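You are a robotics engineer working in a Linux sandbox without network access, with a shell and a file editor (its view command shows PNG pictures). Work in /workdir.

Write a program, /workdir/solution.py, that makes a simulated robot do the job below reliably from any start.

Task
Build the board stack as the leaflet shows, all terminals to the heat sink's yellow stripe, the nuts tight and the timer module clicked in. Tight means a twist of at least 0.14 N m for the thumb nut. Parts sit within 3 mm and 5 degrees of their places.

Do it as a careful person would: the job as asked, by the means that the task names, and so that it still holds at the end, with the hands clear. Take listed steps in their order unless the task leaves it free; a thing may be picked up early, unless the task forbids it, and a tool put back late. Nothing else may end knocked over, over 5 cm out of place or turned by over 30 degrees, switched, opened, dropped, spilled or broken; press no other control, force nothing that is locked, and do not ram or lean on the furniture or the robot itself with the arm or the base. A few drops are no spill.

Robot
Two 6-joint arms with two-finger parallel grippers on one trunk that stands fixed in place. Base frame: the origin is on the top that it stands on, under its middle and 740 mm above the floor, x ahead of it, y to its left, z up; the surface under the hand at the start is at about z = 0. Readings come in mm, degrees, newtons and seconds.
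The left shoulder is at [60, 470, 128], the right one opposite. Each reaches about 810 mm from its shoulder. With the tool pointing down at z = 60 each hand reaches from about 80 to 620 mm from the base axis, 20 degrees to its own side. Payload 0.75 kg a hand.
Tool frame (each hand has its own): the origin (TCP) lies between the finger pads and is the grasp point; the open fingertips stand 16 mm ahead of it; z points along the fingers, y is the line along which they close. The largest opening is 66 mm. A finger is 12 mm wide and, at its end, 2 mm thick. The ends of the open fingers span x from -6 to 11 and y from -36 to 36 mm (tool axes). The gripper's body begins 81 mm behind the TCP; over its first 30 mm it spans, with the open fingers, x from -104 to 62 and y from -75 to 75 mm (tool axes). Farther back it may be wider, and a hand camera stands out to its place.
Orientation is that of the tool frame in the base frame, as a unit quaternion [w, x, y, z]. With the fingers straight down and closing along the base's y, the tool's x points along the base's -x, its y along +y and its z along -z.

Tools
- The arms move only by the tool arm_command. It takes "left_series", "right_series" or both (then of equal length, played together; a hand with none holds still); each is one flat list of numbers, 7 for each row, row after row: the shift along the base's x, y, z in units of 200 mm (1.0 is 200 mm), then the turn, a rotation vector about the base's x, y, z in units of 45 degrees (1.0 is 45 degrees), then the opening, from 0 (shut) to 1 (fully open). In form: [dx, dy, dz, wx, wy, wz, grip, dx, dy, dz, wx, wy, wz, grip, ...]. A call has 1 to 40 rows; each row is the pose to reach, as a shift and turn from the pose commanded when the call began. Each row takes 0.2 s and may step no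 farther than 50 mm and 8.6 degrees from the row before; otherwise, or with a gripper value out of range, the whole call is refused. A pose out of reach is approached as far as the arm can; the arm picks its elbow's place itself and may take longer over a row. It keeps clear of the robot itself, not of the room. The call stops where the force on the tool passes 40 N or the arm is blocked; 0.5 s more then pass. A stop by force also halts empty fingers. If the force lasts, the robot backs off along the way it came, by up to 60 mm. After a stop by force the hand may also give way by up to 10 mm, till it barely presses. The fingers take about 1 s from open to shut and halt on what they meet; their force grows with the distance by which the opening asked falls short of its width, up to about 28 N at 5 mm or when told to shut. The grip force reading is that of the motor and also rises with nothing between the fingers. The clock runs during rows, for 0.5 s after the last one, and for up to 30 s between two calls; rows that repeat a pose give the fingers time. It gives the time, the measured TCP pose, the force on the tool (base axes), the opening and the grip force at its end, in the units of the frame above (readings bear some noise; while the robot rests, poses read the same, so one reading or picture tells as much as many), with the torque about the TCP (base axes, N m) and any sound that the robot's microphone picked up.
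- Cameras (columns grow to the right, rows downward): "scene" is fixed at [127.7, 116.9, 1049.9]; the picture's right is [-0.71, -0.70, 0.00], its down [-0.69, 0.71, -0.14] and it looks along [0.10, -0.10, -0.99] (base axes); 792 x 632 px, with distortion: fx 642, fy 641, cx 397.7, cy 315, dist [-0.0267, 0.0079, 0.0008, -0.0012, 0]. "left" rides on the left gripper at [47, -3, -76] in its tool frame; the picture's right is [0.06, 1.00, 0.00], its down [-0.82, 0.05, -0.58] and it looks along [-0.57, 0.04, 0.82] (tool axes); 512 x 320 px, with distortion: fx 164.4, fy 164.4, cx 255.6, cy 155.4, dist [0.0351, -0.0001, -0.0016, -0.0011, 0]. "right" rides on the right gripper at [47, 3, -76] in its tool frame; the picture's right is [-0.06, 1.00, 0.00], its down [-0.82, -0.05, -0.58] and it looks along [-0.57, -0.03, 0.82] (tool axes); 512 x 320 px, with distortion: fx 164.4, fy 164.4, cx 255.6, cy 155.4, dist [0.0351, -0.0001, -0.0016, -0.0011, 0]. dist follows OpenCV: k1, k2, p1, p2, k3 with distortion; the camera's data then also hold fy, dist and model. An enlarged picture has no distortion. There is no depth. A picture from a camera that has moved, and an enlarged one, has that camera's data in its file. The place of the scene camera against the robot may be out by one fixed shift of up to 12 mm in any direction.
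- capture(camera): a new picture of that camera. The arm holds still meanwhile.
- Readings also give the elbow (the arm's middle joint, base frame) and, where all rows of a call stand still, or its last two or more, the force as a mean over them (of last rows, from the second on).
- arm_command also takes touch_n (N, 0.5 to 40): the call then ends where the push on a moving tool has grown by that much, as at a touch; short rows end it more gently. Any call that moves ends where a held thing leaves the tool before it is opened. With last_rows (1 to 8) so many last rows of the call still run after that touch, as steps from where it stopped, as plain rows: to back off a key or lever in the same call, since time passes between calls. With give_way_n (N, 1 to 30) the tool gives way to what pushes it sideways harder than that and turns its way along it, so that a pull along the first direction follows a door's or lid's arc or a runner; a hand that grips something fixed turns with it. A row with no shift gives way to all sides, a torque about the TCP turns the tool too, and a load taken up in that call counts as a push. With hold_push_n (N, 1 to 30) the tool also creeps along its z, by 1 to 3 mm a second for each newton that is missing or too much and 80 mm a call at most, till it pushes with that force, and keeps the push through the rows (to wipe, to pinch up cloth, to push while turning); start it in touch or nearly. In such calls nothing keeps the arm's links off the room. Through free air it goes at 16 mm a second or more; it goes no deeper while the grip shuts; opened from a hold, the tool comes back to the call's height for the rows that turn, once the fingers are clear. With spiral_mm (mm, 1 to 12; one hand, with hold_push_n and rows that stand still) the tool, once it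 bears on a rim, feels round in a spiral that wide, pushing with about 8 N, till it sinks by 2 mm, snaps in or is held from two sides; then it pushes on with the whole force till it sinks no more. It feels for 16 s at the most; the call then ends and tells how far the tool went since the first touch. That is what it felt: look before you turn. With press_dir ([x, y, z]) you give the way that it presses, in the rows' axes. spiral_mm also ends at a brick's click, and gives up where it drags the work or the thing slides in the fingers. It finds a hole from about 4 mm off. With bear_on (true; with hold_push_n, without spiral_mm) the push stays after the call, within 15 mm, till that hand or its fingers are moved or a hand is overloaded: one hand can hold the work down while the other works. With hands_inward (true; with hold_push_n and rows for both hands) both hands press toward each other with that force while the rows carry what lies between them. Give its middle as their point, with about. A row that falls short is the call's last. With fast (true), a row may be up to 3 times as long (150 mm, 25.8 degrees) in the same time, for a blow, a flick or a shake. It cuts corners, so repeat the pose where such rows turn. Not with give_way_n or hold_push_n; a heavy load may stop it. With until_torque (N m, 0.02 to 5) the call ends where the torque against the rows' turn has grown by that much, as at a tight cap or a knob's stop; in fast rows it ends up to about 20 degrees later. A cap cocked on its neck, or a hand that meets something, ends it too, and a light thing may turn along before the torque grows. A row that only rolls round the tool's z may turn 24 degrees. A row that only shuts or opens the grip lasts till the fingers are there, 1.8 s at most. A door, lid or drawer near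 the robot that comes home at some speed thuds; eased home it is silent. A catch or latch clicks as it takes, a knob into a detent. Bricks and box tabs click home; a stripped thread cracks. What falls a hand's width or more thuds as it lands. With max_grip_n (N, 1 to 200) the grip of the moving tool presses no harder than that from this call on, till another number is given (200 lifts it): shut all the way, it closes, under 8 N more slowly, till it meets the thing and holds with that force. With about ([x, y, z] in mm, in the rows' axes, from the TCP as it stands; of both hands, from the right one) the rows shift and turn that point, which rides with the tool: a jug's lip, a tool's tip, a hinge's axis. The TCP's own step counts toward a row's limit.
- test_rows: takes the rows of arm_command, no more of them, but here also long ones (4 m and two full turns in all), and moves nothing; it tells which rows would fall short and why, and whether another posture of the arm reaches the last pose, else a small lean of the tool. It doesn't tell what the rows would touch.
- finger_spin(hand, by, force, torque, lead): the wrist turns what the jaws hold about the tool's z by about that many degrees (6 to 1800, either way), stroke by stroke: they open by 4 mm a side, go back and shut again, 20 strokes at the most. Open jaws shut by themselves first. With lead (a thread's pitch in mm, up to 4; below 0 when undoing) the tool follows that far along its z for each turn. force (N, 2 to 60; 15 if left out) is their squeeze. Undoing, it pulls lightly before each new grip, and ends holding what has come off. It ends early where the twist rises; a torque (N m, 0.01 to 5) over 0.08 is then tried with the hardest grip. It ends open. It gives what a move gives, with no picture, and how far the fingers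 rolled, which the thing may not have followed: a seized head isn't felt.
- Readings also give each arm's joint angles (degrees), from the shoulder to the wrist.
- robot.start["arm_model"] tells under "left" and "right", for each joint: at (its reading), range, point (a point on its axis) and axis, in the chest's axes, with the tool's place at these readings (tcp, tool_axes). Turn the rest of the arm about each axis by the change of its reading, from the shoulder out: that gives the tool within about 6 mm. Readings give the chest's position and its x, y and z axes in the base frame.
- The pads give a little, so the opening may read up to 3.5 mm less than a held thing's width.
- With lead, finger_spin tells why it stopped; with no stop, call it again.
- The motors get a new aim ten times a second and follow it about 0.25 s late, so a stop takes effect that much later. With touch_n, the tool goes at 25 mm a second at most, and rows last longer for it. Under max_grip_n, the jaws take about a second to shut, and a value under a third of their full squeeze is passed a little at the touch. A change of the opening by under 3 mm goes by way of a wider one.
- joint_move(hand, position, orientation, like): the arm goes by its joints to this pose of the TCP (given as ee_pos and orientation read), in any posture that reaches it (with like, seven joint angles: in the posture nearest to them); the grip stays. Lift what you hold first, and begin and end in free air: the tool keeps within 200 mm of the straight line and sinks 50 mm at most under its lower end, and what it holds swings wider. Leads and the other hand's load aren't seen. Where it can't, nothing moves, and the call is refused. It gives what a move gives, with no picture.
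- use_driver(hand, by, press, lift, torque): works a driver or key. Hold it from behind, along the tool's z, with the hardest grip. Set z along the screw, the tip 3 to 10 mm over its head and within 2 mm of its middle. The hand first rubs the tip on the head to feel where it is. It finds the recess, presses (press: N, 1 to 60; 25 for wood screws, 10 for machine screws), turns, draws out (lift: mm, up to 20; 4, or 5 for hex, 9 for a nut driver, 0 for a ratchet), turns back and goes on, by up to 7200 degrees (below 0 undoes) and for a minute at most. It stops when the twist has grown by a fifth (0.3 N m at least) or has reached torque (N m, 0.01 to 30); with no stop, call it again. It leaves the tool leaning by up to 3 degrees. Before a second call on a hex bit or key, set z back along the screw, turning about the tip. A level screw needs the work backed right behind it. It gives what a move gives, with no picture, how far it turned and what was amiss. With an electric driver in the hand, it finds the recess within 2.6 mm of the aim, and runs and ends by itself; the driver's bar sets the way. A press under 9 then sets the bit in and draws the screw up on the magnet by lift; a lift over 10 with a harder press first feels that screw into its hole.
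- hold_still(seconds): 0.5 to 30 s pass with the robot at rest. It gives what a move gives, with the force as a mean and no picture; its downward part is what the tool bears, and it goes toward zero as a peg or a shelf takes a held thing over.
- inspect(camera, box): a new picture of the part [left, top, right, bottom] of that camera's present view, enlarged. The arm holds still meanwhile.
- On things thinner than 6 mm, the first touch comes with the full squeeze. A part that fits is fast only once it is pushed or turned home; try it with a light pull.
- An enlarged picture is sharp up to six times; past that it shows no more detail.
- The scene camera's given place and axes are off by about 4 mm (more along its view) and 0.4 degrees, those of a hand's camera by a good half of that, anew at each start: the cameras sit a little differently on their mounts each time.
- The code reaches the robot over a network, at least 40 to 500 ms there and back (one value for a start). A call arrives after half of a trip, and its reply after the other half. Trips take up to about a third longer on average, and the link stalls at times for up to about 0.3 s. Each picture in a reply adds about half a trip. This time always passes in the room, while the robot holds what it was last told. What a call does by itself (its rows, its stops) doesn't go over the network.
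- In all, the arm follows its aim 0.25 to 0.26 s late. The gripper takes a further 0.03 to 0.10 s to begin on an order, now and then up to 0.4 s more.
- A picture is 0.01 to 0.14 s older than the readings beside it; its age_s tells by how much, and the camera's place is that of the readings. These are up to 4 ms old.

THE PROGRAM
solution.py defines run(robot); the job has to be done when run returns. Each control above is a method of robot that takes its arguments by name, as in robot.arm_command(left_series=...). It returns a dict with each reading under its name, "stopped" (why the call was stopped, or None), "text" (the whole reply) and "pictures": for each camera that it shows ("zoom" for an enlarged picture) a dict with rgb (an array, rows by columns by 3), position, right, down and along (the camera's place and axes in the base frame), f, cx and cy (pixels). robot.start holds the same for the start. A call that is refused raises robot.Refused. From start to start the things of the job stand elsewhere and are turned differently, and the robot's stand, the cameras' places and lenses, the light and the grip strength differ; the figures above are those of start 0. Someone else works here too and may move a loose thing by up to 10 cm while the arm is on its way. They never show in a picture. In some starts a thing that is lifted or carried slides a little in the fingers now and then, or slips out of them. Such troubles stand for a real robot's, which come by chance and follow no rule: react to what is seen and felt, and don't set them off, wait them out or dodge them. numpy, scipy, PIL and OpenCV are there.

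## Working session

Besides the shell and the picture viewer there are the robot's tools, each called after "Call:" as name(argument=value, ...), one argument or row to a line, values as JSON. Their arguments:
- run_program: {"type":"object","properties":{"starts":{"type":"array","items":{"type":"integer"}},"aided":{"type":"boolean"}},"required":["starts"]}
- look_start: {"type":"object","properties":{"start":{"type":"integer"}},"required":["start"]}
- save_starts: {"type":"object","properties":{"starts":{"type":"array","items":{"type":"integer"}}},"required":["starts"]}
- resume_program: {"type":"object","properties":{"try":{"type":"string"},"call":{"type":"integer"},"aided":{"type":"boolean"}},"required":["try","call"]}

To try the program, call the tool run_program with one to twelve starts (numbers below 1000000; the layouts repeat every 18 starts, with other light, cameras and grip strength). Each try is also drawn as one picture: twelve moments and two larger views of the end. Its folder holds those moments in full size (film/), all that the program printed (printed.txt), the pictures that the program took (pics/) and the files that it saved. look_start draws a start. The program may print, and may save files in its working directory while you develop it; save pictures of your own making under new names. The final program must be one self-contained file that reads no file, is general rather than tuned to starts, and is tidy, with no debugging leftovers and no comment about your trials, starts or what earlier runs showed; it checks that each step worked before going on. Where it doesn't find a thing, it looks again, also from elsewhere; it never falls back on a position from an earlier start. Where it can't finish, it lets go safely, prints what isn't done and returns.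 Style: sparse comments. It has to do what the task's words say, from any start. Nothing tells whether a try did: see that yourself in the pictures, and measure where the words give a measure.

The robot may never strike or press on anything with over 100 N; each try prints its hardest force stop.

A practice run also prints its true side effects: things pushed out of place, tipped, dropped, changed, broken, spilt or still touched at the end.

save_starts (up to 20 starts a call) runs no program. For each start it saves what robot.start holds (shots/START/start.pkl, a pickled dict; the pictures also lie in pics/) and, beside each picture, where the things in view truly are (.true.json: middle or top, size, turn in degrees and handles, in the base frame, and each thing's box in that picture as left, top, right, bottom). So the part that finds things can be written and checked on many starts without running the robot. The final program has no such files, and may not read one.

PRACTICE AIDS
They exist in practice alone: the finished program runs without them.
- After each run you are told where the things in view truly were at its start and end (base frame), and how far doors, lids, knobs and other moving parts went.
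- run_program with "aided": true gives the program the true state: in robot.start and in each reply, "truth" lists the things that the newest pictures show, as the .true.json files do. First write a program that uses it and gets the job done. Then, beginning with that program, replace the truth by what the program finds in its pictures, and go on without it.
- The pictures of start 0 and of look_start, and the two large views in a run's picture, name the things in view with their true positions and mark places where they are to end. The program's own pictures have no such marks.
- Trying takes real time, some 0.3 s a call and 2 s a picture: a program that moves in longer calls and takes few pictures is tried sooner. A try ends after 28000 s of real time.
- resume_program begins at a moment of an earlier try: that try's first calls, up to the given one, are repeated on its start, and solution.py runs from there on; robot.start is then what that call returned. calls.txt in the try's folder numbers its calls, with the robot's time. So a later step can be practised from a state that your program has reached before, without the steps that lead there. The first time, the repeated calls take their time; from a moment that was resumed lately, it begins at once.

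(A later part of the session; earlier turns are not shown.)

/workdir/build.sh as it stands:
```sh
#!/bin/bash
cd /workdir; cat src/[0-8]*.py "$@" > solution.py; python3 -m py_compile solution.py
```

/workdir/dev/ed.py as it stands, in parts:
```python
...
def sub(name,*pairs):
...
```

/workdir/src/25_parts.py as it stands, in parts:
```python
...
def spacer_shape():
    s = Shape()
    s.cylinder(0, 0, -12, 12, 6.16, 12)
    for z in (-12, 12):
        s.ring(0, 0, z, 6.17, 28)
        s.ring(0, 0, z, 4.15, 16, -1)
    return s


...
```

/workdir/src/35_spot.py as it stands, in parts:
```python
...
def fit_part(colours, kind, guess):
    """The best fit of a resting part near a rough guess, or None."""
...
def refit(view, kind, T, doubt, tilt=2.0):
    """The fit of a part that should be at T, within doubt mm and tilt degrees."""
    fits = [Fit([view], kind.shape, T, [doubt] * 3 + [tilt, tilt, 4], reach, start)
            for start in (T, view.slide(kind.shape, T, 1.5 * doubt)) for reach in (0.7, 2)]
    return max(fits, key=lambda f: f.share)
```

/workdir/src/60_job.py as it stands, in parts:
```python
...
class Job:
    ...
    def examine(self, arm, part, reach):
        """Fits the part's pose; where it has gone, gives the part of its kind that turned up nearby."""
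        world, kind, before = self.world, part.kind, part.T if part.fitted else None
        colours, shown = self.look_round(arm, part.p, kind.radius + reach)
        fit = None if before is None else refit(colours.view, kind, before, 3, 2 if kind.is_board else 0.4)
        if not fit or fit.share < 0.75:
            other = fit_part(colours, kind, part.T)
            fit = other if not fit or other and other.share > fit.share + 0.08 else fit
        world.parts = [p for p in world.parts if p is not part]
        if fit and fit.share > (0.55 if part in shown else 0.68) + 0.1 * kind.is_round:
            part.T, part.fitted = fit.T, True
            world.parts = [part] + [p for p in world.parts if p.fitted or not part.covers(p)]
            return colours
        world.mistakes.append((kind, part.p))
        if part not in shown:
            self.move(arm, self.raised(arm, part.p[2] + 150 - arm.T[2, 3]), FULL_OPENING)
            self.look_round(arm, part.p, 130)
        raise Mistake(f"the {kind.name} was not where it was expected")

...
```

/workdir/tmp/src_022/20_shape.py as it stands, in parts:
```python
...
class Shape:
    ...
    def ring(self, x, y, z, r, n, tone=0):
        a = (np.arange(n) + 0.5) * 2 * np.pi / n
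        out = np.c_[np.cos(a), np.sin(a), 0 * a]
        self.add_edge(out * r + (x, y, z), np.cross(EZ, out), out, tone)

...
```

```bash
cd /workdir; cat dev/ed.py; cat tmp/ex.py; cat dev/exp1.py; cat dev/hooks.py; cat dev/digest.py
```

```text
import glob
def sub(name,*pairs):
    p=glob.glob(f'/workdir/src/{name}*')[0] if '/' not in name else '/workdir/'+name;s=open(p).read()
    for a,b in zip(pairs[::2],pairs[1::2]):
        if isinstance(a,tuple):
            i=s.index(a[0]);j=s.index(a[1],i) if a[1] else len(s);s=s[:i]+b+s[j:]
        else:
            assert a in s,(name,a);s=s.replace(a,b)
    open(p,'w').write(s)
import sys,time; sys.path.insert(0,'dev')
from tools import *
KINDS = {k.name: k for k in (TAN, GREEN, BLUE, SPACER, NUT, TIMER)}
D=pickle.load(open('tmp/exam.pkl','rb'));rng=np.random.default_rng(0);S={};t=time.time()
for run,k,pic,m,sink,name,T,share,truth in D:
    kind=KINDS[name]
    if kind.is_board and share>0.8: continue
    v=View(pic,m['T'],[(fingers_shape(m['gap']),m['tool'],0.3),(SINK,sink,.5)]);c=Colours(v,m['table'])
    g=T if kind.is_board else pose(v.at_height(v.project(T[:3,3]),kind.foot+2)+rng.normal(0,1,3))
    f=fit_part(c,kind,g);s=f.share if f else 0
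    S.setdefault((name,bool(truth)),[]).append(round(s,2))
    if truth and (s<0.75 or abs(f.T[2,3]-truth[0][2])>3 and not kind.is_board): print(run,k,name,round(share,2),round(s,2),f and (f.T[:3,3].round(),int(angle(f.T[:3,2],EZ))),truth)
for k,v in S.items(): print(k,len(v),sorted(v)[:10] if k[1] else sorted(v)[-10:])
print(time.time()-t)
def run(robot):
    import traceback
    resumed = 'restore' in globals()
    job = restore(Spy(robot)) if resumed else Job(Spy(robot))
    todo = list(steps())[STEP if resumed else 0:][:globals().get('COUNT', 16)]
    try:
        try:
            if not resumed: job.prepare()
            while todo:
                job.install(*todo[0])
                del todo[0]
                if CLOCK[0] > 1800: raise Lost('dev time limit')
        except (Trouble, Lost) as e:
            say('FAILED', repr(e)); print('FAILED', repr(e), len(todo))
        job.withdraw(not todo)
    except Exception as e:
        say(traceback.format_exc()[-1200:])
        print(repr(e))
    finally:
        finish(job)

# ================================================================ DEV ONLY
import pickle, time, os
np.set_printoptions(precision=2, suppress=True, linewidth=220)
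LOG = []
CLOCK = [0.0]
LINES = []
def say(*a):
    LINES.append(f"{CLOCK[0]:6.1f} c{len(LOG)-1} " + " ".join(f"{x:.2f}" if isinstance(x, float) else str(x) for x in a))
def deg(x): return np.r_[x[:3], np.degrees(x[3:])]
class Spy:
    def __init__(s, robot):
        s.robot, s.start, s.Refused = robot, robot.start, robot.Refused
        LOG.append(('start', {}, robot.start))
    def __getattr__(s, name):
        def call(**k):
            if CLOCK[0] > 1650 and not hasattr(Spy, 'late'):
                Spy.late = True
                raise Lost('dev time limit')
            r = getattr(s.robot, name)(**k)
            LOG.append((name, k, r))
            if 't' in r: CLOCK[0] = r['t']
            if r.get('stopped'): say('STOPPED', name, r['stopped'])
            if any('out of reach' in key for key in r): say('STOPPED short', [v for key, v in r.items() if 'out of reach' in key])
            for l in r['text'].split('\n'):
                if l.startswith(('sound', 'heard')): say('SOUND', l)
            return r
        return call
VIEWS = []
def wrap_method(cls, name, after):
    if not hasattr(cls, name): return
    old = getattr(cls, name)
    def new(self, *a, **k):
        r = old(self, *a, **k)
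        after(self, r, *a, **k)
        return r
    setattr(cls, name, new)
def _looked(arm, view, *a, **k):
    view.call = len(LOG) - 1
    VIEWS.append(dict(call=view.call, hand=arm.hand, T=view.T, tool=arm.T, gap=arm.gap, table=arm.table, held=arm.held and (arm.held.kind.name, arm.held.T.copy()), q=arm.q))
wrap_method(Arm, 'look', _looked)
wrap_method(Calibration, 'learn', lambda m, r, q, fit, sink: say('sink', fit.share, fit.count, 'off', deg(offset(fit.T, sink)), 'res', deg(offset(m.sightings[-1][1], m.tool(q)))))
wrap_method(Arm, 'find_fingers', lambda a, r: say('fingers', a.hand, r, a.mount[:3, 3] - a.stated_mount[:3, 3]))
wrap_method(Arm, 'settle', lambda a, r, goal, *x, **k: say('  settle', deg(offset(a.T, goal)).round(1), 'elbow', int(np.degrees(a.q[2]))))
wrap_method(Arm, 'glide', lambda a, r, goal, *x, **k: say('  glide', deg(offset(a.T, goal)).round(1), 'F', a.reply[a.hand + '_ft_force'], 'gap', a.gap))
wrap_method(Job, 'move', lambda j, r, arm, goal, *x, **k: say('  move', arm.hand, goal[:3, 3].round(), deg(offset(arm.T, goal))))
def finish(job):
    state = dict(arms=[(a.model.x, a.model.sightings, a.mount, a.table) for a in job.arms], sink=job.world and job.world.sink, leaflet=job.world and job.world.leaflet)
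    pickle.dump((LOG, VIEWS, state), open('log.pkl', 'wb'))
    open('say.txt', 'w').write('\n'.join(LINES) + '\n')
def tr(r):
    return ' '.join(f"{t['name'][:3]}{t['centre']}t{t.get('tilt')}" for t in r.get('truth', []))
def near_truth(p):
    for n, k, r in LOG[::-1][:3]:
        th = r.get('truth') or []
        if th:
            t = min(th, key=lambda t: norm(np.array(t['centre']) - p))
            return f"TRUTH {t['name']} {t['centre']} yaw {t['yaw']} tilt {t.get('tilt')}"
    return ''
def P(T): return f"{T[:3, 3].round(1)} yaw {heading(T[:3, 0]):.1f} tilt {angle(T[:3, 2], EZ):.1f}"
FITS = []
LASTFIT = []
def shares():
    s = ' '.join(LASTFIT); LASTFIT.clear(); return s
_refit, _fit_part = refit, fit_part
def refit(view, kind, T, *a, **k):
    f = _refit(view, kind, T, *a, **k)
    FITS.append((getattr(view, 'call', 0), kind.name, f.T, f.share))
    LASTFIT.append(f'{f.share:.2f}/{f.count}')
    return f
def fit_part(c, kind, T, *a, **k):
    f = _fit_part(c, kind, T, *a, **k)
    FITS.append((getattr(c.view, 'call', 0), kind.name, f.T if f else T, f.share if f else 0))
    say('  fit_part', kind.name, *((f.share, f.count, P(f.T)) if f else ('NONE', P(T))), near_truth(T[:3, 3]))
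    return f
wrap_method(Job, 'plan', lambda j, m, part, *a: say('  plan', part.kind.name, part.p.round(), m.arm.hand, float(m.cost), 'stopover' * m.stopover, 'leans', int(angle(m.pick[:3, 2], -EZ)), int(angle(m.put[:3, 2], -EZ)), m.put[:3, 3].round()))
wrap_method(Arm, 'grip', lambda a, r, g, *x, **k: say('  grip', float(g), '->', a.gap, a.reply[a.hand + '_gripper_force']))
wrap_method(Job, 'prepare', lambda j, r: say('PREPARED', P(j.world.sink), 'leaflet', P(j.world.leaflet), *[f'{p.kind.name[:3]}{p.p[:2].round()}' for p in j.world.parts]))
wrap_method(World, 'take_in', lambda w, r, c: say('  saw', *[f'{p.kind.name[:3]}{p.p[:2].round()}' for p in r]))
wrap_method(Job, 'scene_view', lambda j, r: say('SCENE'))
wrap_method(Job, 'pinpoint', lambda j, r, arm, kind, goal: say('  pinpoint', deg(offset(r, goal))))
wrap_method(Job, 'check_hold', lambda j, r, arm: say('  held', arm.held.p, 'tilt', angle(arm.held.T[:3, 2], -EZ), shares()))
wrap_method(Job, 'confirm', lambda j, r, arm, kind, goal, *a: say('  confirmed', deg(offset(r, goal)), shares()))
wrap_method(Job, 'examine', lambda j, r, arm, part, *a: say('  examined', P(part.T), shares(), near_truth(part.p)))
wrap_method(Arm, 'roll', lambda a, r, plan, **k: len(plan) > 5 and say('  roll', a.T[:3, 3], 'Tz', a.reply[a.hand + '_ft_torque'][2], 'gap', a.gap, near_truth(a.T[:3, 3] - 10 * EZ)))
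_twist = Wrench.twist
def twist(w):
    arm = w.arm; n = len(LOG); r = _twist(w)
    say('  twist', float(r), [x[2][arm.hand + '_ft_torque'][2] for x in LOG[n:]], LOG[-2][2][arm.hand + '_gripper_force'], LOG[-2][2][arm.hand + '_finger_gap'])
    return r
Wrench.twist = twist
wrap_method(Wrench, 'sweep', lambda w, r, plan, **k: len(plan) > 3 and say('  sweep', len(plan), (inv(w.arm.T) @ w.axis)[:3, 3].round(1), int(heading((inv(w.axis) @ w.arm.T)[:3, 0])), 'Tz', w.arm.torque, 'gap', w.arm.gap, near_truth(w.arm.T[:3, 3] - 10 * EZ)))
_recover = Job.recover
def recover(self, trouble, *a, **k):
    say('TROUBLE', repr(trouble), shares())
    return _recover(self, trouble, *a, **k)
Job.recover = recover
KINDS = {k.name: k for k in (TAN, GREEN, BLUE, SPACER, NUT, TIMER)}
SNAPS = {}
def snapshot(job):
    w = job.world
    return pickle.dumps(dict(arms=[(a.model.x, a.model.sightings, a.mount, a.stated_mount, a.table, a.sent, a.opening, {k: v for k, v in a.lens.items() if k != 'rgb'}, a.chain.__dict__) for a in job.arms], sink=w.sink, leaflet=w.leaflet, bare=np.packbits(w.bare),
        parts=[(p.kind.name, p.T, p.fitted) for p in w.parts], busy=job.busy and job.busy.hand))
_install = Job.install
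def install(self, kind, at):
    n = list(steps()).index((kind, at))
    SNAPS[n] = (len(LOG) - 1, snapshot(self))
    say('STEP', n, kind.name, at)
    _install(self, kind, at)
    say('DONE', n, kind.name)
Job.install = install
def finish(job):
    state = dict(arms=[(a.model.x, a.model.sightings, a.mount, a.table) for a in job.arms], sink=job.world and job.world.sink, leaflet=job.world and job.world.leaflet, fits=FITS, snaps=SNAPS)
    pickle.dump((LOG, VIEWS, state), open('log.pkl', 'wb'))
    open('say.txt', 'w').write('\n'.join(LINES) + '\n')
import sys,glob,re
for d in sorted(glob.glob(f'/workdir/runs/{sys.argv[1]}*')):
    L=open(d+'/say.txt').read().split('\n')
    print('==',d.split('/')[-1],'done',sum('DONE' in l for l in L),'t',[l for l in L if l.strip()][-1][:7],'tw',*[l.split('twist ')[1][:4] for l in L if ' twist ' in l],'seeks',sum('sank' in l for l in L),'snap',sum('snap' in l for l in L))
    step='';out=[]
    for l in L:
        if ' STEP ' in l: step=l.split('STEP ')[1].split()[0]
        if re.search('TROUBLE|FAILED|STOPPED|SOUND|Error',l) and not re.search('sank and bears|snap|as much as was asked|torque grew|TROUBLE None',l):
            w=l.split(None,2);m=re.sub(r"; the commanded.*|arm_command stopped |\(the readings.*|TROUBLE |'\).*|the |force on the tool passed its limit at",'',w[-1])[:80]
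            if out and out[-1][0]==(step,m): out[-1][1].append(w[1])
            else: out.append([(step,m),[w[1]]])
    for (s,m),c in out[:14]: print('  s'+s,*c[:3],f'x{len(c)}' if len(c)>3 else '',m)
```

```bash
cd /workdir; python3 - <<'E'
import sys; sys.path.insert(0,'dev')
from ed import sub
sub('25', "s.ring(0, 0, z, 4.15, 16, -1)", "s.ring(0, 0, z, 3.5, 8, -1)")
sub('60', ("        fit = None if before is None else refit", "            part.T, part.fitted = fit.T, True"),
"""        fit = again = None if before is None else refit(colours.view, kind, before, 3, 2 if kind.is_board else 0.4)
        if not fit or fit.share < 0.75:
            other = fit_part(colours, kind, part.T)
            fit = other if not fit or other and other.share > fit.share + 0.08 else fit
        world.parts = [p for p in world.parts if p is not part]
        needed = 0.55 + 0.07 * kind.is_round if part in shown or fit is again else 0.68 + 0.1 * kind.is_round
        if fit and fit.share > needed:
""")
E
./build.sh; python3 dev/lint.py | tail -5; timeout 500 python3 tmp/ex.py
```

```text
unused globals ['run']
unused attrs []
unknown attrs ['FIRM', 'LIGHT', 'LOOSE', 'REACH']
long lines 20
023_start14 496 spacer 0.65 0.72 (array([199., -78.,  12.]), 89) (array([198.41, -78.  ,  12.  ]), 90)
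023_start7 203 spacer 0.62 0.74 (array([351., -84.,  12.]), 0) (array([350.44, -85.34,  12.  ]), 0)
022_start2 78 spacer 0.66 0.73 (array([ 453., -377.,    5.]), 90) (array([ 451.63, -375.96,    6.  ]), 90)
022_start2 181 spacer 0.76 0.74 (array([ 497., -239.,    6.]), 89) (array([ 495.63, -240.96,    6.  ]), 90)
('spacer', True) 168 [0.72, 0.73, 0.74, 0.74, 0.75, 0.78, 0.78, 0.79, 0.8, 0.81]
('thumb nut', True) 61 [0.89, 0.89, 0.9, 0.9, 0.93, 0.93, 0.93, 0.94, 0.94, 0.94]
('spacer', False) 54 [0.58, 0.58, 0.61, 0.61, 0.64, 0.65, 0.66, 0.66, 0.68, 0.7]
('thumb nut', False) 2 [0, 0]
('timer module', True) 3 [0.78, 0.83, 0.9]
('green board', True) 6 [0.84, 0.86, 0.86, 0.87, 0.9, 0.92]
155.77865386009216
```

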